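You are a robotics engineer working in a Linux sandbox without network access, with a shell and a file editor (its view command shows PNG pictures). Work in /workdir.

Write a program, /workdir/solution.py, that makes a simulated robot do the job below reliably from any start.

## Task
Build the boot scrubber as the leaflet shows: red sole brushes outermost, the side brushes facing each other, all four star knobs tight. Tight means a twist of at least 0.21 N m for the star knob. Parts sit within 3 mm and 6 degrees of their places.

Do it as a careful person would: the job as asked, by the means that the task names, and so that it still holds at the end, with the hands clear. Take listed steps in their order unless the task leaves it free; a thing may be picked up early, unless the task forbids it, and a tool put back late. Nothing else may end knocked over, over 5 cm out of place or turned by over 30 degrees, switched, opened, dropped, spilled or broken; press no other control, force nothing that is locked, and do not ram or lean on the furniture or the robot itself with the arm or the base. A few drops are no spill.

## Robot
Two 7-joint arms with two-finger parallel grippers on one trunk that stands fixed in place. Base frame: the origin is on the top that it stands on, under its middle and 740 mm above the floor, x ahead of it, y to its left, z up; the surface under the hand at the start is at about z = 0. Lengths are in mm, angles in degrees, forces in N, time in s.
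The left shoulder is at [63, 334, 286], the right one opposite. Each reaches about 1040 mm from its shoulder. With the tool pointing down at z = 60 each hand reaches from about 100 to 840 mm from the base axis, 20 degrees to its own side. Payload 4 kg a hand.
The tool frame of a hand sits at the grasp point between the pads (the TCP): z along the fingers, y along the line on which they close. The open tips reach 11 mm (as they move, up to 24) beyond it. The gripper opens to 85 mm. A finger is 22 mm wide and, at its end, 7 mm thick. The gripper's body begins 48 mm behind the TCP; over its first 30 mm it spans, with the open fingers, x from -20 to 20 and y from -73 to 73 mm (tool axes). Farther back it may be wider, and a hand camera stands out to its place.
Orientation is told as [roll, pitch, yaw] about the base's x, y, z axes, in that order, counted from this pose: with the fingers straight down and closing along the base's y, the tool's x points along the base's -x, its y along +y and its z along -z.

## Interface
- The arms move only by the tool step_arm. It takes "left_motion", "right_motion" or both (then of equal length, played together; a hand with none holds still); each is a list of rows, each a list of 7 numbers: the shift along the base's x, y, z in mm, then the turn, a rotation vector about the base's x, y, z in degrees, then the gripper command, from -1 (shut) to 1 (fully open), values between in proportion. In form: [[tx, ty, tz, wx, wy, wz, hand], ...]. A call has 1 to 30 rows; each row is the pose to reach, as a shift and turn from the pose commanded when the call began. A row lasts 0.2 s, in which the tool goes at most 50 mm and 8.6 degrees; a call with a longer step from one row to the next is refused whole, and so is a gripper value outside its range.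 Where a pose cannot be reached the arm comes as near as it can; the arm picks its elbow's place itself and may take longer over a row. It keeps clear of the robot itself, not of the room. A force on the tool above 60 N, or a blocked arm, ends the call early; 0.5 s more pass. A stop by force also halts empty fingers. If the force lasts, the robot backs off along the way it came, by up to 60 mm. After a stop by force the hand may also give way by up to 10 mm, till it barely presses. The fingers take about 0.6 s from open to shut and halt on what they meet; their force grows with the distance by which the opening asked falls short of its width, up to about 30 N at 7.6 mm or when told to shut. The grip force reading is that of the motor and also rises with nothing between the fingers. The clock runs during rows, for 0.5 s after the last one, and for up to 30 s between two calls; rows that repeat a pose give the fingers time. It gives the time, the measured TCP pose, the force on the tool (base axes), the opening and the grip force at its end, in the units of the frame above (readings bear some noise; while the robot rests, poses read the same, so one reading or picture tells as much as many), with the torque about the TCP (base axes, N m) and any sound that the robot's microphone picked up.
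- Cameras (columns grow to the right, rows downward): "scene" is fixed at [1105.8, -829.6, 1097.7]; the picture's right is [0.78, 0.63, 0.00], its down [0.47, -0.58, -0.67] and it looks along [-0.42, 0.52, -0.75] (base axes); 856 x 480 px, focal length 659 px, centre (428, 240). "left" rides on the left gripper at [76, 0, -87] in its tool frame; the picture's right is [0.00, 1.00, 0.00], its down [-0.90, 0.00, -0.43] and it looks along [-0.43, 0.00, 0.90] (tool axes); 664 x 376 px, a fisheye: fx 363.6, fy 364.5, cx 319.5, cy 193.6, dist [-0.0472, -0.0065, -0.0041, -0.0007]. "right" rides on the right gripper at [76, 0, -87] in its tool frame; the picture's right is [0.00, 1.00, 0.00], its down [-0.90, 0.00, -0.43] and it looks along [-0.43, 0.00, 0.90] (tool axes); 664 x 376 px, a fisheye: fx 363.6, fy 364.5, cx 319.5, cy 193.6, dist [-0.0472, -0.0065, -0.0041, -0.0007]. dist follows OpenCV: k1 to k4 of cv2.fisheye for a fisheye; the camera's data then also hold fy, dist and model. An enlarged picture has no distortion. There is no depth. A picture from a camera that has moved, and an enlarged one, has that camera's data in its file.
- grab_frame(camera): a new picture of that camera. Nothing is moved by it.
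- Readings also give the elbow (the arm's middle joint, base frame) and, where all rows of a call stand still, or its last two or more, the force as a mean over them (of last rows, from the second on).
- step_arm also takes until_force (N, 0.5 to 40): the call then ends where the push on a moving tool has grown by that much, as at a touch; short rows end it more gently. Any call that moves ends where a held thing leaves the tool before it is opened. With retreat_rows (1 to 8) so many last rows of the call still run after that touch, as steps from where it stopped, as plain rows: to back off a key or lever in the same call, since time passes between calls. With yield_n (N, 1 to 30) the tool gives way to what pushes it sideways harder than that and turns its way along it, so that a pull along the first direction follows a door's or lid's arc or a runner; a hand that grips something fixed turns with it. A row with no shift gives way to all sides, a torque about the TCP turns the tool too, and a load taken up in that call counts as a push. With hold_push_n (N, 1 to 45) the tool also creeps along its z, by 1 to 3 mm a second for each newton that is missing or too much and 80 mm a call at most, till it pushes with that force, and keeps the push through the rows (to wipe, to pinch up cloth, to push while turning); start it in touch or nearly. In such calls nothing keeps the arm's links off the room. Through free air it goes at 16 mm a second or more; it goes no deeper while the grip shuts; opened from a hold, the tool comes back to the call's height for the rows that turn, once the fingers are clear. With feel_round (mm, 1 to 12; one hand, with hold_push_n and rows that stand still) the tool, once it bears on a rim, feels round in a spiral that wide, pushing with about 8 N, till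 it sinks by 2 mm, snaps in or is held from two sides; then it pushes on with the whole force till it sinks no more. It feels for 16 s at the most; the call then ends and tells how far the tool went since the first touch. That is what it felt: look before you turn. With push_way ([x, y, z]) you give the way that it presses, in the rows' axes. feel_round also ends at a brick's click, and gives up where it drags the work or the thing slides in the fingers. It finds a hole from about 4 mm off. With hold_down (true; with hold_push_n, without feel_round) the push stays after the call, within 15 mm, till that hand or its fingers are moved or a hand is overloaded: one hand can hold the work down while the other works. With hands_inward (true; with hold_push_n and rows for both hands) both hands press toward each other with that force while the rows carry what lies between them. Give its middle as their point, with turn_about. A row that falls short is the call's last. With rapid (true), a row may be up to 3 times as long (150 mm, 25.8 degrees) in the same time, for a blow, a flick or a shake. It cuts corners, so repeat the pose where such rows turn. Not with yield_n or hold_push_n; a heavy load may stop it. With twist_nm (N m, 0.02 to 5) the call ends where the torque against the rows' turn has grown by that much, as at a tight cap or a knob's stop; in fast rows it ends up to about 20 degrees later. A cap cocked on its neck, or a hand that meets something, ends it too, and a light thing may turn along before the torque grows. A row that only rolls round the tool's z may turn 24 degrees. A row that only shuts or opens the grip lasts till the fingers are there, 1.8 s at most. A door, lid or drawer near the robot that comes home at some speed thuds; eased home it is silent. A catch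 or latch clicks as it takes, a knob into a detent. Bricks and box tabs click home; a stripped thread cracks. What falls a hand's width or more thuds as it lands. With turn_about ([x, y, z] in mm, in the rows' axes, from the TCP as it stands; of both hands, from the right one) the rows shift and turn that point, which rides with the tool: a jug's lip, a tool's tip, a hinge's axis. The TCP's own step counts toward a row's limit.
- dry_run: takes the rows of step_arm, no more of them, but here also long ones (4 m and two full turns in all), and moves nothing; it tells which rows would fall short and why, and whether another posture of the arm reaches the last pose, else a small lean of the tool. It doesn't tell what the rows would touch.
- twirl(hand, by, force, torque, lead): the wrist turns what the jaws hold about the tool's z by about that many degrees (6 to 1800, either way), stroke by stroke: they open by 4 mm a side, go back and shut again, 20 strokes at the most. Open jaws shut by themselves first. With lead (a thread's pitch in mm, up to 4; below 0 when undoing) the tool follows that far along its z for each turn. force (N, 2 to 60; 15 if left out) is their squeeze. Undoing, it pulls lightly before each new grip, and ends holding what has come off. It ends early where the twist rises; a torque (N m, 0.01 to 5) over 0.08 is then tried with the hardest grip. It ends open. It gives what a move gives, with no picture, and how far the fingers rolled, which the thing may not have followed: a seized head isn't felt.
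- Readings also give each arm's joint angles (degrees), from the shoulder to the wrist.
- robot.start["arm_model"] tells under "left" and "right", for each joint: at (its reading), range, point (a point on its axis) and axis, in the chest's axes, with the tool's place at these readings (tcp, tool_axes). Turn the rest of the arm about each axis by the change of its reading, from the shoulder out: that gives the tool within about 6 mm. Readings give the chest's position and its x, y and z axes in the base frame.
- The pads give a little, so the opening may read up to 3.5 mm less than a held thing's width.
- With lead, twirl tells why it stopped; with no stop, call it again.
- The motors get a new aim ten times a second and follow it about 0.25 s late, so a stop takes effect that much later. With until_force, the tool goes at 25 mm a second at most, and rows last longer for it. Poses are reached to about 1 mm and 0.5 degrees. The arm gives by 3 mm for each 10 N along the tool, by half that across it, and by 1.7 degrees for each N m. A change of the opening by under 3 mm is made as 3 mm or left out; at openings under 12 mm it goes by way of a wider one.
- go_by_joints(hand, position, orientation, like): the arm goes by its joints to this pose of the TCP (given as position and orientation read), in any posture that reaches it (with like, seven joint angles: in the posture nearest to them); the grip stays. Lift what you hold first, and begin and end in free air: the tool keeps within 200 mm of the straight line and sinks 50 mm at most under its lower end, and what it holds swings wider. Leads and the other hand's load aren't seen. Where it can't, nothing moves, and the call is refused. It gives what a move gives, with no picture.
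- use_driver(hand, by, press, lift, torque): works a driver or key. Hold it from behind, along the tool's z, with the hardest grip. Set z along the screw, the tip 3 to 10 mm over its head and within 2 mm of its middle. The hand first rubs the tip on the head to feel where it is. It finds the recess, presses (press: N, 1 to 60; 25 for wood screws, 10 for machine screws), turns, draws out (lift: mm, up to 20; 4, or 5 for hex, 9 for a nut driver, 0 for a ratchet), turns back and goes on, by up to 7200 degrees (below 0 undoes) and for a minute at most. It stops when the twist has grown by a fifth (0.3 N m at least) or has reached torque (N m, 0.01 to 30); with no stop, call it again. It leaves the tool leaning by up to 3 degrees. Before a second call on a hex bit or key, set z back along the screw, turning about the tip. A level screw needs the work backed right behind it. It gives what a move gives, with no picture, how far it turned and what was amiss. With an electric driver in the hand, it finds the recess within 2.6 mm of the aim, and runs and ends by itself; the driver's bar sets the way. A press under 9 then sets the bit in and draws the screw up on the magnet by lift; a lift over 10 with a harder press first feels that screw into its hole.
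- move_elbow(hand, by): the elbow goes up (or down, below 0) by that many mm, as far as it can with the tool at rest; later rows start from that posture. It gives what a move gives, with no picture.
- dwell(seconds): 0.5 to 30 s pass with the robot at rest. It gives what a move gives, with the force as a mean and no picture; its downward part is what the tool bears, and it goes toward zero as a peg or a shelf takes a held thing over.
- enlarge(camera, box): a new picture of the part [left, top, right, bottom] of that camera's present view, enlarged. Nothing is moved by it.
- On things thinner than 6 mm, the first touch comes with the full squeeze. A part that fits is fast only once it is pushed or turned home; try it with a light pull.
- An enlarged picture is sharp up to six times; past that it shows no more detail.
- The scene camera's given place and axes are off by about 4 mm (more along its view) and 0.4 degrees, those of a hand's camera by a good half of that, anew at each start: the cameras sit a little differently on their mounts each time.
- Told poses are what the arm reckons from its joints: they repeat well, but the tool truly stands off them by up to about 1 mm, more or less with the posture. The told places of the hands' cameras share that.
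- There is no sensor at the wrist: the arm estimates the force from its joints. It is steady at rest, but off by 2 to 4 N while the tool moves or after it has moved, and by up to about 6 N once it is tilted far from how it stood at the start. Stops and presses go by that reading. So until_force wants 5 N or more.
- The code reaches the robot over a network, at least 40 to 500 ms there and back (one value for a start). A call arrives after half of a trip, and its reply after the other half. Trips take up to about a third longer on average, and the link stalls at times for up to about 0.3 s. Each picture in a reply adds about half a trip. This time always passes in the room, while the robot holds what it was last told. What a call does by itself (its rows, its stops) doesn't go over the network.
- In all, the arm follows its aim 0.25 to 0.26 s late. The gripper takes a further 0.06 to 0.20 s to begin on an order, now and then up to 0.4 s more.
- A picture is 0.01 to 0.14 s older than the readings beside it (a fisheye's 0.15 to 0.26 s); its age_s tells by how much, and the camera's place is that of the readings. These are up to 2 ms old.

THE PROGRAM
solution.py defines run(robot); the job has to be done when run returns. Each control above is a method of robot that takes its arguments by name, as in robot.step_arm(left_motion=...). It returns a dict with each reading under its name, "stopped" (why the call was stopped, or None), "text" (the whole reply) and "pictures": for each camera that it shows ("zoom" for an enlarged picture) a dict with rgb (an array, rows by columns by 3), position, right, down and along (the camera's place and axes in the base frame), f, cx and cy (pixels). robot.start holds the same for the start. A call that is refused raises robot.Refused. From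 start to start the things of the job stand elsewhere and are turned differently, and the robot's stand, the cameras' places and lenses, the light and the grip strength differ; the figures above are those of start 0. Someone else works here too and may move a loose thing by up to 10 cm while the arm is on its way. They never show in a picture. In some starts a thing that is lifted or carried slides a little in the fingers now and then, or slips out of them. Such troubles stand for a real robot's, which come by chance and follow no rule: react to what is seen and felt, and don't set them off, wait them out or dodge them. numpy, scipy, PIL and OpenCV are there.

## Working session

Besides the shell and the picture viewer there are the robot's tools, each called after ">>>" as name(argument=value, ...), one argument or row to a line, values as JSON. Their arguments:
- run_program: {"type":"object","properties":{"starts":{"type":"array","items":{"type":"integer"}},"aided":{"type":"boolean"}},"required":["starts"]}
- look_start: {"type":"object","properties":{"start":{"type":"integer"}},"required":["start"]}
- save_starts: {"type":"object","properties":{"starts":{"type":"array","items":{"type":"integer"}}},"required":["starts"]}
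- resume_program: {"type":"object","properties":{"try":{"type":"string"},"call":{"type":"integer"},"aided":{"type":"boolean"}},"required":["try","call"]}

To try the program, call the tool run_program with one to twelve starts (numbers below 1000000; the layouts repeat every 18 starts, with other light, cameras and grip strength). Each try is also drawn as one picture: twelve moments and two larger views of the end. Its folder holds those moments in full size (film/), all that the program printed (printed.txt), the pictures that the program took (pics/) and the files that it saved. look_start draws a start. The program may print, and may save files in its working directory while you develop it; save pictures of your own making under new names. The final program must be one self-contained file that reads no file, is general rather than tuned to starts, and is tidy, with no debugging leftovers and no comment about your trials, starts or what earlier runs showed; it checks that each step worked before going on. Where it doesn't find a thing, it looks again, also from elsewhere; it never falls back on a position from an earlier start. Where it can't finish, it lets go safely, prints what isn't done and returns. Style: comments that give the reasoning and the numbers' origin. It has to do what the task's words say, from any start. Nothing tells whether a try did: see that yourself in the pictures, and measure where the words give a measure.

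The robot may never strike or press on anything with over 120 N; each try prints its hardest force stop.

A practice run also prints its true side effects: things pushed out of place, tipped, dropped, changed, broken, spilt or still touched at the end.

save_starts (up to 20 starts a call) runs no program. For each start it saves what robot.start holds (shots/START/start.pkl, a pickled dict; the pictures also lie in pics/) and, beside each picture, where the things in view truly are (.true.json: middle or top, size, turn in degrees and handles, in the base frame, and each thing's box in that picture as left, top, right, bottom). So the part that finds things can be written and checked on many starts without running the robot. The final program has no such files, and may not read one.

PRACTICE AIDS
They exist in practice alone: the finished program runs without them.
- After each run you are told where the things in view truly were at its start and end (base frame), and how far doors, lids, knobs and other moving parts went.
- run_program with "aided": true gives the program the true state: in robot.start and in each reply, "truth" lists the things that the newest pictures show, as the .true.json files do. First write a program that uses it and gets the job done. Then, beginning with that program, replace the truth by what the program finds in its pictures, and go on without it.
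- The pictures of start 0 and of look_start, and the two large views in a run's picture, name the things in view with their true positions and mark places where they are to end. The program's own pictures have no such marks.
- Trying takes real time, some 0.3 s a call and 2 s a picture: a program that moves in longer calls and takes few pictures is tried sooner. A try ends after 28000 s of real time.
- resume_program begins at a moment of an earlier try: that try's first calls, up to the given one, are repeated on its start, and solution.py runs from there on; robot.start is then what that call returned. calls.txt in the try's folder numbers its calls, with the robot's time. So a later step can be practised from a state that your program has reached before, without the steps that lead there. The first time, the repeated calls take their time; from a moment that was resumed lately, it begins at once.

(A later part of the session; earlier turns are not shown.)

```bash
cd /workdir && ls && wc -l src/*.py dev/*.py && cat build.sh && cat src/a_model.py
```

```text
build.sh
dev
dv.py
h.sh
kin.py
l.sh
m.py
mont.py
pics
runs
shots
solution.py
src
start0
v.py
  253 src/a_model.py
  249 src/b_vision.py
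  166 src/c_arm.py
  544 src/d_job.py
   12 dev/_resume.py
   53 dev/ba.py
   89 dev/debug.py
   20 dev/exp1.py
   31 dev/exp2.py
   48 dev/lib0.py
   24 dev/mkresume.py
   34 dev/ms.py
   38 dev/off.py
   12 dev/t1.py
   11 dev/t10.py
   20 dev/t11.py
   18 dev/t12.py
   27 dev/t13.py
   11 dev/t2.py
   27 dev/t3.py
   12 dev/t4.py
   13 dev/t5.py
    5 dev/t6.py
   16 dev/t7.py
   12 dev/t8.py
   18 dev/t9.py
   34 dev/x_drop.py
   12 dev/x_knob.py
 1809 total
#!/bin/sh
# usage: build.sh [extra dev files]
cd /workdir && cat src/*.py "$@" > solution.py && python3 -c "import solution" && rm -rf __pycache__ && wc -l solution.py
"""Builds the boot scrubber in the order of its leaflet.

Steps: four sole brushes on the pins (red outermost), two scrapers in their slots, then on the
studs two clamp bars, four sleeves, two side brushes (bristles inward) and four star knobs.

Every part goes through the same round: find it, measure it from close by, take it, measure how
it lies in the fingers, measure the plate, lower it by feel, let go, and look whether it sits.
The fits leave about 1.5 mm, so each hand camera is first calibrated on the plate.

Units: mm, degrees, N. A pose is a 4 x 4 matrix. A part's own frame has its origin in the middle
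of its underside, x along its length and z up.
"""
from dataclasses import dataclass, replace
from functools import lru_cache
from itertools import cycle, islice

import cv2
import numpy as np
from scipy.spatial.transform import Rotation


class Trouble(Exception):
    """A step didn't work; the message says what was seen or felt."""


# ---------------------------------------------------------------------------------- poses

def pose(x=0.0, y=0.0, z=0.0, yaw=0.0, pitch=0.0, roll=0.0):
    T = np.eye(4)
    T[:3, :3] = Rotation.from_euler('xyz', [roll, pitch, yaw], degrees=True).as_matrix()
    T[:3, 3] = x, y, z
    return T


def motion(step):
    """The pose for a shift (3 numbers) and a rotation vector (3 numbers)."""
    T = np.eye(4)
    T[:3, :3] = Rotation.from_rotvec(step[3:6], degrees=True).as_matrix()
    T[:3, 3] = step[:3]
    return T


def steps_of(T):
    """The inverse of motion()."""
    return np.r_[T[:3, 3], Rotation.from_matrix(T[:3, :3]).as_rotvec(degrees=True)]


def inv(T):
    return np.linalg.inv(T)


def apply(T, points):
    return np.asarray(points, float) @ T[:3, :3].T + T[:3, 3]


def raised(T, dz):
    return pose(z=dz) @ T


def heading(T):
    """The turn about the vertical, read from the y axis, which a lean leaves level."""
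    return np.degrees(np.arctan2(-T[0, 1], T[1, 1])) % 360


def wrapped(angle, period=360):
    return (angle + period / 2) % period - period / 2


def slant(T):
    return np.degrees(np.arccos(min(1.0, abs(T[2, 2]))))


def apart(A, B):
    """The distance between two poses, seen from above."""
    return np.linalg.norm((A - B)[:2, 3])


def box(x, y, z):
    """Its low and its high corner, from a range for each axis; a single number means +-."""
    return np.array([(-r, r) if np.isscalar(r) else sorted(r) for r in (x, y, z)], float).T


def placed(T, boxes, margin=0.0):
    return [(T, low - margin, high + margin) for low, high in boxes]


def points_in(boxes):
    """Points at most 7 mm apart, so that no stud (8 mm) passes between them."""
    grids = [np.meshgrid(*[np.linspace(a, b, 2 + int((b - a) / 7)) for a, b in corners.T]) for corners in boxes]
    return np.vstack([np.stack(grid, -1).reshape(-1, 3) for grid in grids])


def room(points, obstacles):
    """The least gap between points and placed boxes. All is approached from above, so the
    space under a box counts as filled."""
    gaps = [np.inf]
    for T, low, high in obstacles:
        local = apply(inv(T), points)
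        gaps.append(np.maximum((local - high).max(1), (low - local)[:, :2].max(1)).min())
    return min(gaps)


# ---------------------------------------------------------------------------------- the robot

DOWN = np.diag([-1.0, 1.0, -1.0, 1.0])  # the tool's axes at orientation [0, 0, 0]
LEAN = 25.5  # a hand camera looks this far off the tool's z; leant so, it looks straight down
CAMERA = pose(75.65, 0, -86.9, pitch=-LEAN) @ pose(yaw=90)  # in the tool, as pictures tell it
FULL_OPEN = 85.0
CARRY = 162.0


def tool(x, y, z, yaw, lean=0.0):
    """A tool pose. At yaw 180 the camera is on the far side; a lean lifts the camera."""
    return pose(x, y, z, yaw, lean) @ DOWN


def tip_reach(opening):
    """How far the tips pass the TCP: they swing on 57 mm links, from 11 mm (open) to 24 mm."""
    return np.sqrt(57.0 ** 2 - ((opening - 12.4) / 2) ** 2) - 33.0


def finger_boxes(opening):
    """The palm and, on each side, the pad, its backing and the links, as the other hand's
    camera shows them."""
    tip, half = tip_reach(opening), opening / 2
    steps = ((11, 0, 7, 0), (8, 0, 14, 7), (18, -2, 14, 40), (13, 0, 33, 48))
    return [box(20, 40, (-80, -48)), box(20, 73, (-80, -68))] + [
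        box(x, (side * (half + inner), side * (half + outer)), (-70, tip - back))
        for side in (-1, 1) for x, inner, outer, back in steps]


@lru_cache
def hand_points(opening):
    """The fingers, and behind them the gripper's body with the camera."""
    return points_in(finger_boxes(opening) + [box((-45, 100), 73, (-80, -78))])


# ---------------------------------------------------------------------------------- the parts
# An edge model has one row for each point: place (3), outward normal (3), sign, weight. Sign 1
# means brighter inside the outline, -1 darker, 0 either. All sizes were measured in enlarged
# pictures of the parts.

FLOOR = 5.0  # of the trays


def circle(x, y, z, radius, sign, weight=1.0, count=20):
    a = np.arange(count) * 2 * np.pi / count
    return np.array([[x + radius * c, y + radius * s, z, c, s, 0, sign, weight]
                     for c, s in zip(np.cos(a), np.sin(a))])


def line(start, end, z, sign, weight=1.0, spacing=4.0):
    """Points along an edge that has the outside on its right."""
    start, way = np.array(start, float), np.subtract(end, start)
    length = np.linalg.norm(way)
    count = max(2, round(length / spacing))
    return np.array([[*(start + way * (k + 0.5) / count), z, way[1] / length, -way[0] / length, 0,
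                      sign, weight] for k in range(count)])


def rectangle(length, width, z, sign, weight=1.0, spacing=4.0, end_spacing=2.0):
    a, b = length / 2, width / 2
    return np.vstack([line((-a, -b), (a, -b), z, sign, weight, spacing),
                      line((a, b), (-a, b), z, sign, weight, spacing),
                      line((a, 1 - b), (a, b - 1), z, sign, weight, end_spacing),
                      line((-a, b - 1), (-a, 1 - b), z, sign, weight, end_spacing)])


def star(tip, notch, z, sign):
    """The outline of the knob's seven lobes."""
    corners = [(r * np.cos(k * np.pi / 7), r * np.sin(k * np.pi / 7))
               for k, r in enumerate([tip, notch] * 7 + [tip])]
    return np.vstack([line(a, b, z, sign, spacing=2.0) for a, b in zip(corners, corners[1:])])


def moved(T, edges):
    return np.c_[apply(T, edges[:, :3]), edges[:, 3:6] @ T[:3, :3].T, edges[:, 6:]]


def bar(length, width, z, hole_x, hole_radius):
    return np.vstack([rectangle(length, width, z, 1),
                      circle(-hole_x, 0, z, hole_radius, -1), circle(hole_x, 0, z, hole_radius, -1)])


@dataclass(eq=False)
class Kind:
    name: str
    edges: np.ndarray
    boxes: list          # its body, then its bristles
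    period: float        # it looks the same after this turn; 0 if at any turn
    tips: float          # how far over its underside the finger tips end
    offset: float = 0.0  # the pads take it this far toward the camera's end, to show that end
    rest: float = FLOOR  # height of its underside where it waits
    leans: tuple = (LEAN, 33.0, 15.0, 40.0)  # the others serve where the first is out of reach
    quality: float = 0.7  # this share of its outline must lie on edges

    def __post_init__(self):
        self.low, self.high = np.min(self.boxes, (0, 1)), np.max(self.boxes, (0, 1))
        self.width = self.high[1] - self.low[1]
        self.top = float(np.median(self.edges[:, 2]))  # height of the face whose edges are measured
        self.round = self.period < 90


RED = Kind('red sole brush', bar(209.7, 27.7, 14, 93, 3.8),
           [box(105, 14, (0, 14)), box(78, 11, (14, 38))], 180, tips=2.5, offset=14)
BLACK = replace(RED, name='black sole brush')
SCRAPER = Kind('scraper bar', rectangle(128.6, 4.2, 44, 1, end_spacing=0.4),
               [box(65, 2.5, (0, 44))], 180, tips=18, offset=5)
CLAMP = Kind('clamp bar', bar(225.4, 23.4, 8, 100, 5.1), [box(113, 12, (0, 8))], 180,
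             tips=-4, offset=16, rest=13)
SLEEVE = Kind('spacer sleeve', np.vstack([circle(0, 0, 30, 9.9, 0, count=36), circle(0, 0, 30, 4.5, -1)]),
              [box(10, 10, (0, 30))], 0, tips=9, offset=3)
SIDE = Kind('side brush', bar(225.7, 29.7, 36, 100, 4.9),
            [box(113, 15, (0, 36)), box(85, (15, 49), (3, 33))], 360, tips=9, offset=22)
KNOB = Kind('star knob', star(14.9, 12.7, 18, 0), [box(16, 16, (0, 18))], 360 / 7, tips=4,
            leans=(0.0,), quality=0.55)

# The plate's frame lies on the table, with x along the rows of pins.
PLATE_TOP, PIN_TOP, SLOT_TOP, STUD_TOP, BRISTLE_TOP = 9.0, 19.0, 30.0, 105.0, 47.0
STUDS = [(x, y) for y in (93, -93) for x in (100, -100)]
PINS = [(x, y) for x in (69, 23, -23, -69) for y in (-93, 93)]
PIN_EDGES = np.vstack([circle(x, y, PIN_TOP, 2.2, 1, count=12) for x, y in PINS])
STUD_EDGES = np.vstack([circle(x, y, STUD_TOP, 3.05, 1) for x, y in STUDS])
PLATE = Kind('plate', rectangle(270, 240, 7.7, -1, spacing=10, end_spacing=10),
             [box(135, 120, (0, PLATE_TOP))]
             + [box((x - 4, x + 4), (y - 4, y + 4), (0, STUD_TOP)) for x, y in STUDS]
             + [box((x - 3, x + 3), (y - 3, y + 3), (0, PIN_TOP)) for x, y in PINS]
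             + [box((116 * i, 130 * i), (54 * j, 70 * j), (0, SLOT_TOP)) for i in (-1, 1) for j in (-1, 1)],
             180, tips=0)


@dataclass(eq=False)
class Seat:
    kind: Kind
    pose: np.ndarray     # in the plate's frame
    entry: float         # height of the underside at which it meets its pins, slots or studs
    release: float = 0.0  # the fingers let go this far over the seat


# The leaflet's steps. Each height is the one before plus that part's thickness. The fingers must
# stay over the sole bristles, so clamp bars and sleeves slide the last bit down their studs.
SEATS = (
    [Seat(kind, pose(x, 0, 9, 90), PIN_TOP)
     for kind, x in ((RED, 69), (BLACK, 23), (BLACK, -23), (RED, -69))]
    + [Seat(SCRAPER, pose(x, 0, 9, 90), SLOT_TOP) for x in (123, -123)]
    + [Seat(CLAMP, pose(0, y, 23), STUD_TOP, BRISTLE_TOP + 2 - CLAMP.tips - 23) for y in (-93, 93)]
    + [Seat(SLEEVE, pose(x, y, 31), STUD_TOP, BRISTLE_TOP + 2 - SLEEVE.tips - 31) for x, y in STUDS]
    + [Seat(SIDE, pose(0, y, 61, yaw), STUD_TOP) for y, yaw in ((-93, 0), (93, 180))]
    + [Seat(KNOB, pose(x, y, 97), STUD_TOP) for x, y in STUDS])


# Once the side brushes hide the plate's rim, their tops show where it is.
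CROWN = replace(PLATE, edges=np.vstack([moved(seat.pose, SIDE.edges) for seat in SEATS if seat.kind is SIDE]))
```

```bash
cd /workdir && cat src/b_vision.py
```

```text
# ---------------------------------------------------------------------------------- seeing

def told_camera(shot):
    T = np.eye(4)
    T[:3] = np.c_[shot['right'], shot['down'], shot['along'], shot['position']]
    return motion(steps_of(T))  # squares the rounded axes


class Picture:
    """An undistorted picture with its camera's pose and the boxes that block its view."""

    def __init__(self, shot, correction=np.eye(4), blocks=()):
        self.told = told_camera(shot)
        self.camera = self.told @ correction
        self.f, self.centre = shot['f'], np.array([shot['cx'], shot['cy']]) - 0.5
        self.image = cv2.GaussianBlur(shot['rgb'].astype(np.float32), (0, 0), 0.7)
        self.blocks = list(blocks)

    def project(self, points, camera=None):
        q = apply(inv(self.camera if camera is None else camera), points)
        return q[..., :2] / np.maximum(q[..., 2:], 1.0) * self.f + self.centre

    def on_level(self, pixels, z):
        """Where the rays through these pixels meet the height z."""
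        flat = (np.asarray(pixels, float) - self.centre) / self.f
        rays = np.c_[flat, np.ones(len(flat))] @ self.camera[:3, :3].T
        return self.camera[:3, 3] + rays * (z - self.camera[2, 3]) / np.minimum(rays[:, 2:], -0.2)

    def sample(self, pixels):
        pixels = pixels.astype(np.float32)
        return cv2.remap(self.image, pixels[..., 0], pixels[..., 1], cv2.INTER_LINEAR,
                         borderMode=cv2.BORDER_REPLICATE)

    def shows(self, points):
        pixels = self.project(points)
        seen = np.all((pixels > 4) & (pixels < np.array(self.image.shape[1::-1]) - 5), axis=-1)
        for T, low, high in self.blocks:
            eye = apply(inv(T), self.camera[:3, 3])
            way = apply(inv(T), points) - eye + 1e-9
            a, b = (low - eye) / way, (high - eye) / way
            enter, leave = np.minimum(a, b).max(-1), np.maximum(a, b).min(-1)
            seen &= ~((enter < leave) & (enter < 1) & (leave > 0))
        return seen

    def patch(self, T, xs, ys, z):
        """The colours (one row each) on a grid in the frame T, as far as it is in view."""
        grid = np.stack(np.meshgrid(np.linspace(*xs, 40), np.linspace(*ys, 9), [z]), -1)
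        points = apply(T, grid[:, :, 0])
        return self.sample(self.project(points))[self.shows(points)]


def edge_hits(picture, T, edges, reach):
    """For each model point in view, the best edge within reach (mm) across the outline.

    Returns the model's rows, the pixels found, the normals in the picture and the weights.
    """
    points = apply(T, edges[:, :3])
    seen = picture.shows(points)
    edges, points = edges[seen], points[seen]
    if not len(edges):
        return edges, np.zeros((0, 2)), np.zeros((0, 2)), np.zeros(0)
    at = picture.project(points)
    along = picture.project(points + np.cross([0, 0, 1], edges[:, 3:6]) @ T[:3, :3].T) - at
    out = picture.project(points + edges[:, 3:6] @ T[:3, :3].T) - at
    normal = along[:, ::-1] * [1, -1] / np.linalg.norm(along, axis=1)[:, None]
    normal *= np.sign(np.sum(normal * out, 1))[:, None]
    span = max(2.5, reach * np.median(np.linalg.norm(along, axis=1)))
    offsets = np.arange(-np.ceil(span) - 1, np.ceil(span) + 1.1, 0.5)
    profile = picture.sample(at[:, None] + offsets[:, None] * normal[:, None])
    change = profile[:, :-4] - profile[:, 4:]  # inside less outside, 2 pixels apart
    offsets = offsets[2:-2]
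    strength = np.linalg.norm(change, axis=2)
    strength[edges[:, 6:7] * change[..., 0] < 0] = 0  # red tells wood and steel from tray and plate
    peak = np.zeros_like(strength, bool)
    peak[:, 1:-1] = (strength[:, 1:-1] >= strength[:, :-2]) & (strength[:, 1:-1] > strength[:, 2:])
    # The root and the window keep a strong edge nearby from outbidding a fair one at the place.
    k = np.argmax(peak * np.sqrt(strength) * np.exp(-(offsets / span) ** 2), 1)
    k, rows = k.clip(1, len(offsets) - 2), np.arange(len(edges))
    before, best, after = (strength[rows, k + d] for d in (-1, 0, 1))
    shift = offsets[k] + (0.25 * (after - before) / (2 * best - before - after + 1e-6)).clip(-1, 1)
    contrast = best / (profile[rows, k + 2].max(1) + 30)
    weight = edges[:, 7] * peak[rows, k] * np.clip((contrast - 0.04) / 0.08, 0, 1)
    return edges, at + shift[:, None] * normal, normal, weight


def misses(picture, T, hits, camera=None):
    edges, found, normal, _ = hits
    return np.sum((picture.project(apply(T, edges[:, :3]), camera) - found) * normal, 1)


def solve(residuals, x, spread, weight, scale):
    """Gauss-Newton on pixel residuals; those beyond scale fade, and x is held to 0 by spread."""
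    for _ in range(4):
        r = residuals(x)
        J = np.array([(residuals(x + 0.01 * unit) - r) / 0.01 for unit in np.eye(len(x))]).T
        w = weight / (1 + (r / scale) ** 2) ** 2
        prior = 1 / np.square(spread)
        x = x - np.linalg.solve(J.T @ (J * w[:, None]) + np.diag(prior), J.T @ (w * r) + prior * x)
    return x


def agreement(picture, T, edges):
    """The share of the model's points in view that lie on an edge, and the share in view.

    A bar's long sides still match when it is shifted along them, so its ends and holes are
    counted apart, and the lower share holds.
    """
    hits = rows, _, _, weight = edge_hits(picture, T, edges, 0.6)
    size = picture.f / np.linalg.norm(T[:3, 3] - picture.camera[:3, 3])  # pixels for each mm
    good = weight * (np.abs(misses(picture, T, hits)) < max(0.9, 0.35 * size))
    ends = np.abs(rows[:, 4]) < 1
    if ends.sum() < 5:
        return 0.0, 0.0
    return min(good.sum() / rows[:, 7].sum(), good[ends].sum() / rows[ends, 7].sum()), \
        len(rows) / len(edges)


def fit(picture, guess, edges, spread, reach=4.0):
    """Moves the model onto the picture's edges; spread tells how sure the guess is, by axis."""
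    x = np.zeros(6)
    size = picture.f / np.linalg.norm(guess[:3, 3] - picture.camera[:3, 3])
    for span in (reach, 0.6 * reach, 0.3 * reach, 0.8, 0.6):
        hits = edge_hits(picture, guess @ motion(x), edges, span)
        x = solve(lambda x: misses(picture, guess @ motion(x), hits), x, spread, hits[3],
                  max(0.8, 0.7 * span * size))
    return guess @ motion(x)


def best_fit(picture, guesses, edges, spread):
    """The best of the fits from several guesses, with its agreement; the first wins near ties."""
    fits = [fit(picture, guess, edges, spread, 3.0) for guess in guesses]
    quality = np.array([agreement(picture, T, edges)[0] for T in fits])
    best = np.argmax(quality + 0.05 * (np.arange(len(fits)) == 0))
    return fits[best], quality[best]


def matches(picture, kind, z, count):
    """Rough poses for a part with its underside at z: where its outline best meets the edges
    of the picture, redrawn as a plan of that height."""
    cell = 1.0 if kind.round else 2.0 if kind is PLATE else 1.5
    h, w = picture.image.shape[:2]
    corners = picture.on_level([(0, 0), (w, 0), (0, h), (w, h)], z + kind.top)[:, :2]
    low = np.maximum(corners.min(0), [100, -800])  # the top within the arms' reach
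    high = np.minimum(corners.max(0), [950, 800])
    xs, ys = (np.arange(a, b, cell) for a, b in zip(low, high))
    plan = np.stack(np.meshgrid(xs, ys, [z + kind.top], indexing='ij'), -1)[:, :, 0]
    image = cv2.GaussianBlur(picture.sample(picture.project(plan)), (0, 0), 0.7)
    slope = (np.gradient(image, axis=0) + 1j * np.gradient(image, axis=1)) \
        / (image.max(2, keepdims=True) + 30) * picture.shows(plan)[..., None]
    signed = slope[..., 0] / np.hypot(np.abs(slope[..., 0]), 0.04)
    unsigned = np.sum(slope ** 2, 2) / (np.sum(np.abs(slope) ** 2, 2) + 0.04 ** 2)
    shape = [cv2.getOptimalDFTSize(n + int(kind.high[0] / cell)) for n in signed.shape]
    spectra = [np.fft.fft2(a.astype(np.complex64), shape) for a in (signed, unsigned)]
    # In a bar's plan its long sides count least: any two parallel lines would match them.
    weight = np.where((np.abs(kind.edges[:, 4]) == 1) & (kind is not PLATE), 0.5, 1.0)
    turn = np.degrees(2.5 * cell / kind.high[0])  # the step that moves its ends by 2.5 cells
    best, best_yaw = np.full(signed.shape, -np.inf), np.zeros(signed.shape)
    for yaw in np.arange(0, min(kind.period, 180) or 1, min(turn, 10)):
        R = pose(yaw=yaw)[:2, :2]
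        i, j = np.round(kind.edges[:, :2] @ R.T / cell).astype(int).T
        normal = (kind.edges[:, 3:5] @ R.T) @ [1, 1j]
        sign, total = kind.edges[:, 6], 0
        for spectrum, values in zip(spectra, (-sign * normal, (sign == 0) * normal ** 2)):
            if np.any(values):
                template = np.zeros(shape, np.complex64)
                np.add.at(template, (i, j), values * weight)
                total = total + spectrum * np.conj(np.fft.fft2(template))
        score = np.fft.ifft2(total).real[:len(xs), :len(ys)]
        best_yaw[score > best] = yaw
        best = np.maximum(best, score)
    found = []
    for _ in range(count):
        i, j = np.unravel_index(np.argmax(best), best.shape)
        found.append(pose(xs[i], ys[j], z, best_yaw[i, j]))
        offset = (plan[..., :2] - [xs[i], ys[j]]) @ found[-1][:2, :2]
        best[(np.abs(offset[..., 0]) < max(15, 0.5 * kind.high[0])) & (np.abs(offset[..., 1]) < 15)] = -np.inf
    return found


def looks_like(picture, kind, T):
    """Whether the colours on a fitted outline are those of the part. Ratios count most, since
    exposure and tint vary."""
    def colour(xs, ys, z=kind.top, statistic=np.median):
        colours = picture.patch(T, xs, ys, z)
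        return statistic(colours, 0) + 1 if len(colours) > 20 else np.full(3, np.nan)

    half_x, half_y = (0.5 if kind is KNOB else 0.6) * kind.boxes[0][1, :2]
    r, g, b = colour((-half_x, half_x), (-half_y, half_y))
    if kind is PLATE:
        return g > 0.98 * r and g > 1.08 * b
    if kind in (RED, BLACK):
        r, g, b = colour((-60, 60), (-7, 7), 28, np.mean)
        wood = np.nanmax([colour((80, 87), (-10, 10)), colour((-87, -80), (-10, 10)), [1] * 3], 0)
        is_red = r / g > 1.3 * wood[0] / wood[1]
        return wood[0] > 1.25 * wood[2] and g < 0.6 * wood[1] and is_red == (kind is RED)
    if kind is SIDE:
        return r > 1.35 * b
    if kind is SCRAPER:  # a bright strip on its own, unlike the leaflet's margin
        beside = max(colour((-50, 50), ys)[2] for ys in ((5, 9), (-9, -5)))
        return r < 1.35 * b and not beside > 0.8 * b
    if kind is CLAMP:
        return 0.8 * b < r < 1.35 * b and g > 100
    grain = colour((-half_x, half_x), (-half_y, half_y), statistic=np.std)[0]  # bristles have much
    return max(r, g, b) < 150 and 0.7 * b < r < 1.4 * b and (kind is SLEEVE or grain < 0.2 * r)


def bristles_to_plus_y(picture, T):
    """Turns a side brush's frame so that its bristles, the streaky side, point to +y."""
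    def streaks(side):
        points = apply(T, [[[x, side * y, 30] for x in np.arange(-60, 60, 0.5)] for y in (24, 32, 40)])
        change = np.abs(np.diff(picture.sample(picture.project(points))[..., 0]))
        seen = picture.shows(points)[:, 1:]
        return np.median(change[seen]) if seen.sum() > 50 else 0.0
    return T if streaks(1) > streaks(-1) else T @ pose(yaw=180)


def detect(picture, kind, level):
    """The poses of the parts of this kind that lie at about that height, the clearest first."""
    # A long part tells its height by its size, and one with holes also its tilt.
    spread = (10, 10, 2, 0.1, 0.1, 10) if kind.round else (10, 10, 8, 0.1, 0.1 if kind is SCRAPER else 3, 5)
    found = []
    for guess in matches(picture, kind, level, 10):
        T = fit(picture, guess, kind.edges, spread, 2.0 if kind.round else 4.0)
        quality, share = agreement(picture, T, kind.edges)
        if share > 0.5 and quality > kind.quality and looks_like(picture, kind, T):
            if kind.round:  # its chamfer makes it look larger in some lights, so the level holds
                top = picture.project(apply(T, [[0, 0, kind.top]]))
                T = pose(*picture.on_level(top, level + kind.top)[0, :2], level, heading(T))
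            found.append((quality, bristles_to_plus_y(picture, T) if kind is SIDE else T))
    return distinct([T for _, T in sorted(found, key=lambda pair: -pair[0])])


def distinct(poses):
    """Of poses that must mean the same part, the first."""
    return [T for k, T in enumerate(poses) if all(apart(T, other) > 18 for other in poses[:k])]


def calibrated(views, plate):
    """The error of a camera's mount, and the plate's pose, that explain all these views."""
    def residuals(x):
        return np.concatenate([misses(picture, plate @ pose(*x[6:8], 0, x[8]), hits,
                                      picture.told @ motion(x[:6])) for picture, hits in views])
    weight = np.concatenate([hits[3] for _, hits in views])
    x = np.zeros(9)
    for scale in (30.0, 5.0, 1.0):
        x = solve(residuals, x, (3, 3, 5, 0.4, 0.4, 0.4, 30, 30, 5), weight, scale)
    return motion(x[:6]), plate @ pose(*x[6:8], 0, x[8]), np.median(np.abs(residuals(x)))
```

```bash
cd /workdir && cat src/c_arm.py
```

```text
# ---------------------------------------------------------------------------------- moving

class Arm:
    """One arm with its gripper and its camera."""

    def __init__(self, robot, name):
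        self.robot, self.name = robot, name
        self.side = 1 if name == 'left' else -1
        self.shoulder = np.array([60.0, 330.0 * self.side, 286.0])
        self.home = tool(420, 470 * self.side, 300, 180)
        # The position readings stand up to 1.5 mm off the places told with the pictures. All is
        # reckoned as the pictures have it, so that offset is taken off the readings.
        self.offset = np.subtract(robot.start[name + '_position'],
                                  (told_camera(robot.start['pictures'][name]) @ inv(CAMERA))[:3, 3])
        self.read(robot.start)
        self.aim = self.pose  # the commanded pose, from which a call's rows count
        self.correction = np.eye(4)  # from the camera's told pose to its true one
        self.command = 1.0

    def read(self, reply):
        roll, pitch, yaw = reply[self.name + '_orientation']
        self.pose = pose(*(reply[self.name + '_position'] - self.offset), yaw, pitch, roll) @ DOWN
        self.opening = reply[self.name + '_width']
        self.roll = reply[self.name + '_joint angles'][6]

    def call(self, control, aim=None, **arguments):
        """Runs a control that moves the arm and that should leave it commanded to aim."""
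        try:
            reply = getattr(self.robot, control)(**arguments)
        except self.robot.Refused as refusal:
            raise Trouble(f'{control} was refused: {refusal}')
        self.read(reply)
        # No reading tells the commanded pose. The tool ends some 0.3 mm off it by chance, so a
        # small difference is believed only in part; a larger one is the arm giving to a push.
        if aim is None or reply['stopped']:
            self.aim = self.pose
        else:
            off = steps_of(inv(aim) @ self.pose)
            self.aim = aim @ motion(0.3 * off * (np.abs(off).max() < 2.5))
        return reply

    def bearing(self, T):
        """The direction from the shoulder to T."""
        return np.degrees(np.arctan2(*(T[1::-1, 3] - self.shoulder[1::-1])))

    def stretch(self, T):
        """The distance from the shoulder to the wrist, which is 309.5 mm behind the TCP."""
        return np.linalg.norm(apply(T, [0, 0, -309.5]) - self.shoulder)

    def reaches(self, T):
        """The links (421 and 314 mm) and the elbow's range bound the stretch; the last joint's
        range of 175 degrees either way bounds the heading. The way there comes from above."""
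        return all(265 < self.stretch(T) < 724 for T in (T, raised(T, CARRY - T[2, 3]))) \
            and abs(heading(T) - 180 - self.bearing(T)) < 160

    def within_reach(self, T):
        """T, shifted on its level toward or away from the shoulder as far as needed."""
        way = pose(yaw=self.bearing(T))[:2, 0]
        for _ in range(100):
            if 290 < self.stretch(T) < 710:
                break
            T = pose(*way * (5 if self.stretch(T) < 500 else -5)) @ T
        return T

    def unfold(self):
        """Swings the hand from its start, next to the last joint's limit, to mid range."""
        self.move(pose(450, 380 * self.side, 380) @ pose(*-self.pose[:3, 3]) @ self.pose)
        elbow_up = [-20.0, 40.0, 0.0, 85.0, 0.0, 50.0, 20.0]
        self.call('go_by_joints', self.home, hand=self.name, position=self.home[:3, 3].tolist(),
                  orientation=[0, 0, 180], like=elbow_up)

    def follow(self, start, poses, **options):
        rows = [[*(T[:3, 3] - start[:3, 3]), *steps_of(T @ inv(start))[3:], self.command] for T in poses]
        options[self.name + '_motion'] = np.round(rows, 3).tolist()
        return self.call('step_arm', poses[-1], **options)['stopped']

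    def move(self, *goals, stride=40.0, rest=1, **options):
        """Goes straight to each goal in turn. Returns why it was stopped, or None."""
        path = [self.aim]
        for goal in goals:
            path += between(path[-1], goal, stride)
        path += path[-1:] * rest
        for first in range(0, len(path) - 1, 21):  # 21 rows turn by less than half a turn
            stopped = self.follow(path[first], path[first + 1:first + 22], **options)
            if stopped:
                return stopped
        return None

    def go(self, *goals, **options):
        """A move through free air, which has to arrive. After a contact the commanded pose may
        lie some millimetres off the tool's; that shows at the move's end and is then made good."""
        for path in (goals, goals[-1:]):
            stopped = self.move(*path, **options)
            short = np.linalg.norm(self.pose[:3, 3] - goals[-1][:3, 3])
            if stopped or short < 2:
                break
            self.aim = self.pose
        if stopped or short > 4:
            raise Trouble(f'the {self.name} hand ended {short:.0f} mm short ({stopped})')

    def feel(self, goal, stride, force):
        """Goes straight down or up. Returns whether a touch stopped it or holds it back."""
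        if self.move(goal, stride=stride, until_force=force):
            self.aim = raised(goal, self.pose[2, 3] - goal[2, 3])
        return abs(self.pose[2, 3] - goal[2, 3]) > 3

    def rise(self, stride=20.0):
        self.go(raised(self.aim, max(10.0, CARRY - self.aim[2, 3])), stride=stride, rest=0)

    def travel(self, goal, height=CARRY, **options):
        """Up, across and down. With the TCP at CARRY, a held part's underside clears the studs."""
        lifted = [raised(T, max(0.0, height - T[2, 3])) for T in (self.aim, goal)]
        self.go(*lifted, goal, **options)

    def park(self):
        if np.linalg.norm(self.pose[:3, 3] - self.home[:3, 3]) > 10:
            self.travel(self.home, rest=0)

    def set_opening(self, opening):
        """Sets the opening that the next move asks for."""
        self.command = float(np.clip(2 * opening / FULL_OPEN - 1, -1, 1))

    def grip(self, opening):
        self.set_opening(opening)
        self.move(rest=2)

    def press(self, force, turn, rows):
        """Pushes along the fingers while it turns clockwise, as seen from above."""
        steps = [[0, 0, 0, 0, 0, -turn * (k + 1) / rows, self.command] for k in range(rows)]
        return self.call('step_arm', hold_push_n=force, **{self.name + '_motion': steps})

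    def unwind(self):
        """Rolls the last joint back to the middle of its range."""
        turns = [self.aim @ pose(yaw=-turn * np.sign(self.roll)) for turn in np.arange(20, abs(self.roll), 20)]
        if turns:
            self.follow(self.aim, turns)

    def aimed_at(self, point, distance, like):
        """The tool pose, turned as like, whose camera has the point straight ahead."""
        camera = like @ CAMERA
        return self.within_reach(pose(*(point - apply(camera, [0, 0, distance]))) @ like)

    def look(self):
        """The middle of the fisheye's view, 67 degrees square, without distortion."""
        shot = self.robot.enlarge(camera=self.name, box=[132, 0, 508, 376])['pictures']['zoom']
        told = told_camera(shot) @ inv(CAMERA)
        self.offset += 0.2 * (self.pose - told)[:3, 3].clip(-1, 1)  # a mean, as readings are noisy
        self.pose = told
        return Picture(shot, self.correction, placed(self.pose, finger_boxes(self.opening), 1.5))


def between(start, goal, stride):
    """Poses on the straight way, at most stride and 8 degrees apart. Large turns about the
    vertical keep away from heading 0, which is out of the last joint's range."""
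    turn = heading(goal) - heading(start)
    if abs(wrapped(turn)) < 30:
        turn = wrapped(turn)
    shift = goal[:3, 3] - start[:3, 3]
    rest = steps_of(inv(pose(yaw=turn) @ start) @ goal) * [0, 0, 0, 1, 1, 1]
    count = int(np.ceil(max(np.linalg.norm(shift) / stride, (abs(turn) + np.linalg.norm(rest)) / 8) - 0.001))
    poses = [pose(yaw=turn * k / count) @ start @ motion(rest * k / count) for k in range(1, count + 1)]
    for k, T in enumerate(poses, 1):
        T[:3, 3] = start[:3, 3] + shift * k / count
    return poses
```

```bash
cd /workdir && sed -n 1,290p src/d_job.py
```

```text
# ---------------------------------------------------------------------------------- the job

# How sure a pose is, by axis (see fit).
FLAT = (5, 5, 0.01, 0.01, 0.01, 1)  # a thing that lies at a known height
CALIBRATED = (5, 5, 2, 0.01, 0.01, 1)  # the plate: the camera's height is off by up to 1 mm
UNCALIBRATED = (10, 10, 5, 0.3, 0.3, 2)

LEVELS = (0.0, FLOOR, PLATE_TOP, CLAMP.rest, 97.0)  # parts lie flat there; 97 is a side brush's top
HEAPS = (20.0, 33.0, BRISTLE_TOP, 97.0)  # a fallen part may lie on others
PITCH = 1.25  # of the M8 studs
TWIST = 0.35  # N m: well over the 0.21 asked, and under what the pads can hold (over 0.5)
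# Where a part doesn't go in: shifts along and across it, and turns that move its ends as much.
NUDGES = [pose(x, y, 0, yaw) for x, y, yaw in (
    (0, 0, 0), (1, 0, 0), (-1, 0, 0), (0, 1, 0), (0, -1, 0), (0, 0, 0.5), (0, 0, -0.5),
    (0, 0, 0), (1.4, 1.4, 0), (-1.4, -1.4, 0), (1.4, -1.4, 0), (-1.4, 1.4, 0))]


@dataclass
class Grasp:
    arm: Arm
    point: np.ndarray  # between the lowest corners of the finger tips
    yaw: float
    lean: float
    width: float
    opening: float = FULL_OPEN

    @property
    def pose(self):
        tips = tool(*self.point, self.yaw, self.lean)  # a finger is 22 mm wide
        return raised(tips, 11 * np.sin(np.radians(self.lean))) @ pose(z=-tip_reach(self.width))

    def room(self, obstacles):
        return room(apply(self.pose, hand_points(self.opening)), obstacles)


def grasp_of(arm, kind, T, yaw, lean):
    """How a part lying at T is taken for mounting."""
    point = apply(T, [0, (kind.low[1] + kind.high[1]) / 2, kind.tips]) - kind.offset * pose(yaw=yaw)[:3, 0]
    point[2] = max(point[2], min(T[2, 3], FLOOR) + 1.5)
    return Grasp(arm, point, yaw, lean, kind.width, kind.width + 14)


def shallow_grasps(arm, kind, T, yaw):
    """Holds anywhere along a part by the bare last 6 mm of the pads, which need the least room."""
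    for x in np.arange(kind.low[0] + 8, kind.high[0] - 7, 8):
        for z in {high[2] - 6 for _, high in kind.boxes}:
            between_pads = [b for b in kind.boxes if abs(x) < b[1, 0] + 11 and z < b[1, 2]]
            if between_pads and all(abs(abs(x) - b[1, 0] - 4) > 7 for b in between_pads):
                low, high = np.min(between_pads, (0, 1))[1], np.max(between_pads, (0, 1))[1]
                yield Grasp(arm, apply(T, [x, (low + high) / 2, z]), yaw, 0, high - low, high - low + 5)


def turns_of(kind, T):
    """Guesses for a fit: a knob's lobes may point anywhere."""
    return [T @ pose(yaw=turn) for turn in (range(0, 51, 10) if kind is KNOB else [0])]


def lies_flat(T):
    return slant(T) < 0.01 and np.isclose(T[2, 3], LEVELS).any()


@dataclass
class Load:
    """A part in the fingers."""
    arm: Arm
    kind: Kind
    origin: np.ndarray  # where it was taken
    first: np.ndarray   # its pose in the tool as it was taken
    held: np.ndarray    # its pose in the tool as last seen

    @property
    def pose(self):
        return self.arm.pose @ self.held


class Job:
    def __init__(self, robot):
        self.robot = robot
        self.arms = [Arm(robot, name) for name in ('right', 'left')]
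        self.plate = None
        self.done = []   # the seats that are filled
        self.seen = {seat.kind: [] for seat in SEATS}  # loose parts, as last seen
        self.load = None
        self.berth = None  # a free and flat place for the part in work
        self.nudges = cycle(NUDGES)

    # ------------------------------------------------------------------------------ looking

    def built(self, margin=0.0):
        """The boxes of the parts that are mounted."""
        return [b for seat in self.done for b in placed(self.plate @ seat.pose, seat.kind.boxes, margin)]

    def obstacles(self):
        loose = [b for kind, poses in self.seen.items() for T in poses for b in placed(T, kind.boxes)]
        return [] if self.plate is None else placed(self.plate, PLATE.boxes) + self.built() + loose

    def arms_by_distance(self, point):
        return sorted(self.arms, key=lambda arm: np.linalg.norm(arm.shoulder[:2] - point[:2]))

    def make_way(self, arm):
        for other in self.arms:
            if other is not arm:
                other.park()

    def look_at(self, arm, point, distance, like):
        goal = arm.aimed_at(point, distance, like)
        while room(apply(goal, hand_points(FULL_OPEN)), self.obstacles()) < 10:
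            goal = raised(goal, 10)
        self.make_way(arm)
        arm.travel(goal, rest=2)
        return arm.look()

    def look_down(self, point, distance):
        """With the nearer arm, its wrist on its own side, where it reaches farthest."""
        arm = self.arms_by_distance(point)[0]
        arm.set_opening(FULL_OPEN)
        return self.look_at(arm, point, distance, tool(0, 0, 0, 180 - 90 * arm.side, LEAN))

    # ------------------------------------------------------------------------------ the plate

    def count(self, kind):
        return sum(seat.kind is kind for seat in self.done)

    def marks(self):
        """The tops of the pins and studs that no part covers yet."""
        return np.vstack([STUD_EDGES[self.count(KNOB) * len(STUD_EDGES) // 4:],
                          PIN_EDGES[len(self.done) * len(PIN_EDGES) // 4:]])

    def outline(self):
        return CROWN if self.count(SIDE) == 2 else PLATE

    def fit_marks(self, picture, guess, spread):
        """Fits the marks, which are exact, with a little help from the outline. Returns None if
        they aren't there."""
        edges = np.vstack([self.marks(), self.outline().edges * [1, 1, 1, 1, 1, 1, 1, 0.05]])
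        T = fit(picture, pose(*guess[:2, 3], 0, heading(guess)), edges, spread, 2.5)
        return T if agreement(picture, T, self.marks())[0] > 0.6 else None

    def plate_near(self, picture, guess, spread):
        """The outline is found from farther off than the marks."""
        return self.fit_marks(picture, fit(picture, guess, self.outline().edges, spread, 8.0), spread)

    def find_plate(self):
        scene = Picture(self.robot.grab_frame(camera='scene')['pictures']['scene'])
        spots = [T[:3, 3] for T in matches(scene, PLATE, 0.0, 3) if looks_like(scene, PLATE, T)]
        if self.plate is not None:
            spots.insert(0, self.plate[:3, 3])
        for spot in spots + [np.array([x, y, 0.0]) for y in (0, -200, 200) for x in (550, 400, 700)]:
            picture = self.look_down(spot, 380)
            for T in matches(picture, self.outline(), 0.0, 3):
                T = pose(*T[:2, 3], 0, wrapped(heading(T), 180))
                T = self.plate_near(picture, T, UNCALIBRATED if self.plate is None else CALIBRATED)
                if T is not None:
                    self.plate = pose(*T[:2, 3], 0, heading(T))
                    return
        raise Trouble("the plate isn't to be seen")

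    def calibrate(self, arm):
        """Views from three sides and at two leans tell the mount's error from the plate's place."""
        views, own = [], 180 - 90 * arm.side
        for yaw, lean in ((own, LEAN), (own, 5), (180, LEAN), (180, 0), (360 - own, 0)):
            picture = self.look_at(arm, apply(self.plate, [0, 0, 50]), 280, tool(0, 0, 0, yaw, lean))
            T = self.plate_near(picture, self.plate, UNCALIBRATED)
            if T is not None:
                views.append((picture, edge_hits(picture, T, self.marks(), 0.6)))
                arm.correction, self.plate, miss = calibrated(views, self.plate)
        if len(views) < 4 or miss > 0.8:
            raise Trouble(f"the {arm.name} camera's views of the plate don't agree")

    def measure_plate(self, picture):
        """Whether the plate is still in its place. Where the light hides the marks, the outline
        tells that much."""
        T = self.fit_marks(picture, self.plate, CALIBRATED)
        if T is not None:
            self.plate = T
            return True
        T = fit(picture, self.plate, self.outline().edges, CALIBRATED, 2.5)
        return agreement(picture, T, self.outline().edges)[0] > 0.35 and apart(T, self.plate) < 2.5

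    # ------------------------------------------------------------------------------ loose parts

    def loose(self, picture, kind, level):
        """What is built hides itself and all behind it from the search."""
        picture.blocks += self.built(2.0)
        return detect(picture, kind, level)

    def search(self, kind):
        """Yields rough poses of loose parts: those seen before, then those of a new look round."""
        spots = [(0, -340), (0, 340), (0, 0), (0, -480), (0, 480), (-150, -300), (-150, 300)]
        while True:
            while self.seen[kind]:
                yield self.seen[kind].pop(0)
            if not spots:
                return
            picture = self.look_down(apply(self.plate, [*spots.pop(0), 0]), 420)
            for other in {seat.kind for seat in SEATS if seat not in self.done}:
                self.seen[other] = distinct(self.loose(picture, other, other.rest) + self.seen[other])
            # One that lies on others goes first.
            heaped = [T for level in HEAPS for T in self.loose(picture, kind, level) if T[2, 3] > kind.rest + 5]
            self.seen[kind] = distinct(self.seen[kind][::-1] + heaped)[::-1]

    def inspect(self, kind, rough):
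        """Measures the part from close by. Returns None if it isn't there any more."""
        picture = self.look_down(apply(rough, [0, 0, kind.top]), 170 if kind.round else 230)
        found = sorted(self.loose(picture, kind, rough[2, 3]), key=lambda T: apart(T, rough))
        there = bool(found) and apart(found[0], rough) < 15
        self.seen[kind] = distinct(found + self.seen[kind])[there:]
        if not there:
            return None
        T = found[0]
        level = min(LEVELS, key=lambda z: abs(z - T[2, 3]) - 2 * (z == kind.rest))
        if abs(T[2, 3] - level) > 3.5 or slant(T) > 2:
            return T
        return fit(picture, pose(*T[:2, 3], level, heading(T)), kind.edges, FLAT, 2.0)

    def tool_at(self, arm, place, kind, held):
        """The tool pose that brings the held part to this place, or None if out of reach."""
        T = place @ inv(held)
        turns = [180 + arm.bearing(place) - heading(T)] if kind.round else np.arange(0, 360, kind.period)
        poses = sorted((place @ pose(yaw=turn) @ inv(held) for turn in turns),
                       key=lambda T: abs(heading(T) - 180 + 45 * arm.side))
        return next((T for T in poses if arm.reaches(T)), None)

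    def yaws(self, arm, kind, T):
        """The headings of the hand that suit a part, best first."""
        axes = [heading(T)]
        if kind.round:  # they stand in rows along the plate, with the tray's rim close beside them
            axes = heading(self.plate) + np.array([90, 45, 135, 0])
        yaws = [yaw for axis in axes for yaw in
                sorted([axis % 360, (axis + 180) % 360], key=lambda yaw: abs(yaw - 180 + 90 * arm.side))]
        if kind is KNOB:  # one pad on a lobe and the other on two, so that it doesn't turn in them
            yaws = [yaw + wrapped(heading(T) - 90 - yaw, kind.period / 2) for yaw in yaws]
        return yaws

    def plan(self, kind, T, place):
        """A grasp with room for the hand that can bring the part from T to the place, or None."""
        obstacles = self.obstacles()
        for arm in self.arms_by_distance(T[:3, 3]):
            for lean in kind.leans:
                for yaw in self.yaws(arm, kind, T):
                    grasp = grasp_of(arm, kind, T, yaw, lean)
                    if arm.reaches(grasp.pose) and self.tool_at(arm, place, kind, inv(grasp.pose) @ T) is not None:
                        for grasp.opening in kind.width + np.array([14, 10, 6]):
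                            if grasp.room(obstacles) > (1.5 if grasp.opening > kind.width + 6 else 0):
                                return grasp
        return None

    def fetch(self, seat):
        """Finds and takes a part for the seat."""
        kind, place = seat.kind, self.plate @ seat.pose
        for rough in islice(self.search(kind), 12):
            T = self.inspect(kind, rough)
            if T is None:
                continue
            if not lies_flat(T) and self.berth is not None:
                places = [self.berth]  # only a part that lay flat is sure to sit well in the pads
            elif kind is KNOB:  # what the near arm can't bring to its stud, it hands on
                places = [place, self.plate @ pose(0, -93, 97)]
            else:
                places = [place]
            for goal in places:
                grasp = self.plan(kind, T, goal)
                if grasp is not None:
                    if self.take(kind, T, grasp):
                        if goal is place:
                            return
                        if lies_flat(T):
                            self.watch()
                        self.set_down(goal)
                    break
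            else:
                self.pull_clear(kind, T)
        raise Trouble(f'no {kind.name} is to be had')

    def close_on(self, kind, T, grasp):
        """Looks once more from just above, goes down and grips. Returns where the part lies, or
        None if it has been moved."""
        arm = grasp.arm
        self.make_way(arm)
        arm.set_opening(grasp.opening)
        arm.travel(raised(grasp.pose, kind.high[2] + 15), rest=2)
        picture = arm.look()
        now, quality = best_fit(picture, [T], kind.edges, FLAT)
        if quality < 0.6 * kind.quality and lies_flat(T):
            self.seen[kind].insert(0, T)
            return None
        goal = pose(*(now - T)[:2, 3]) @ grasp.pose if lies_flat(T) else grasp.pose
        if arm.feel(goal, 5, 10):
```

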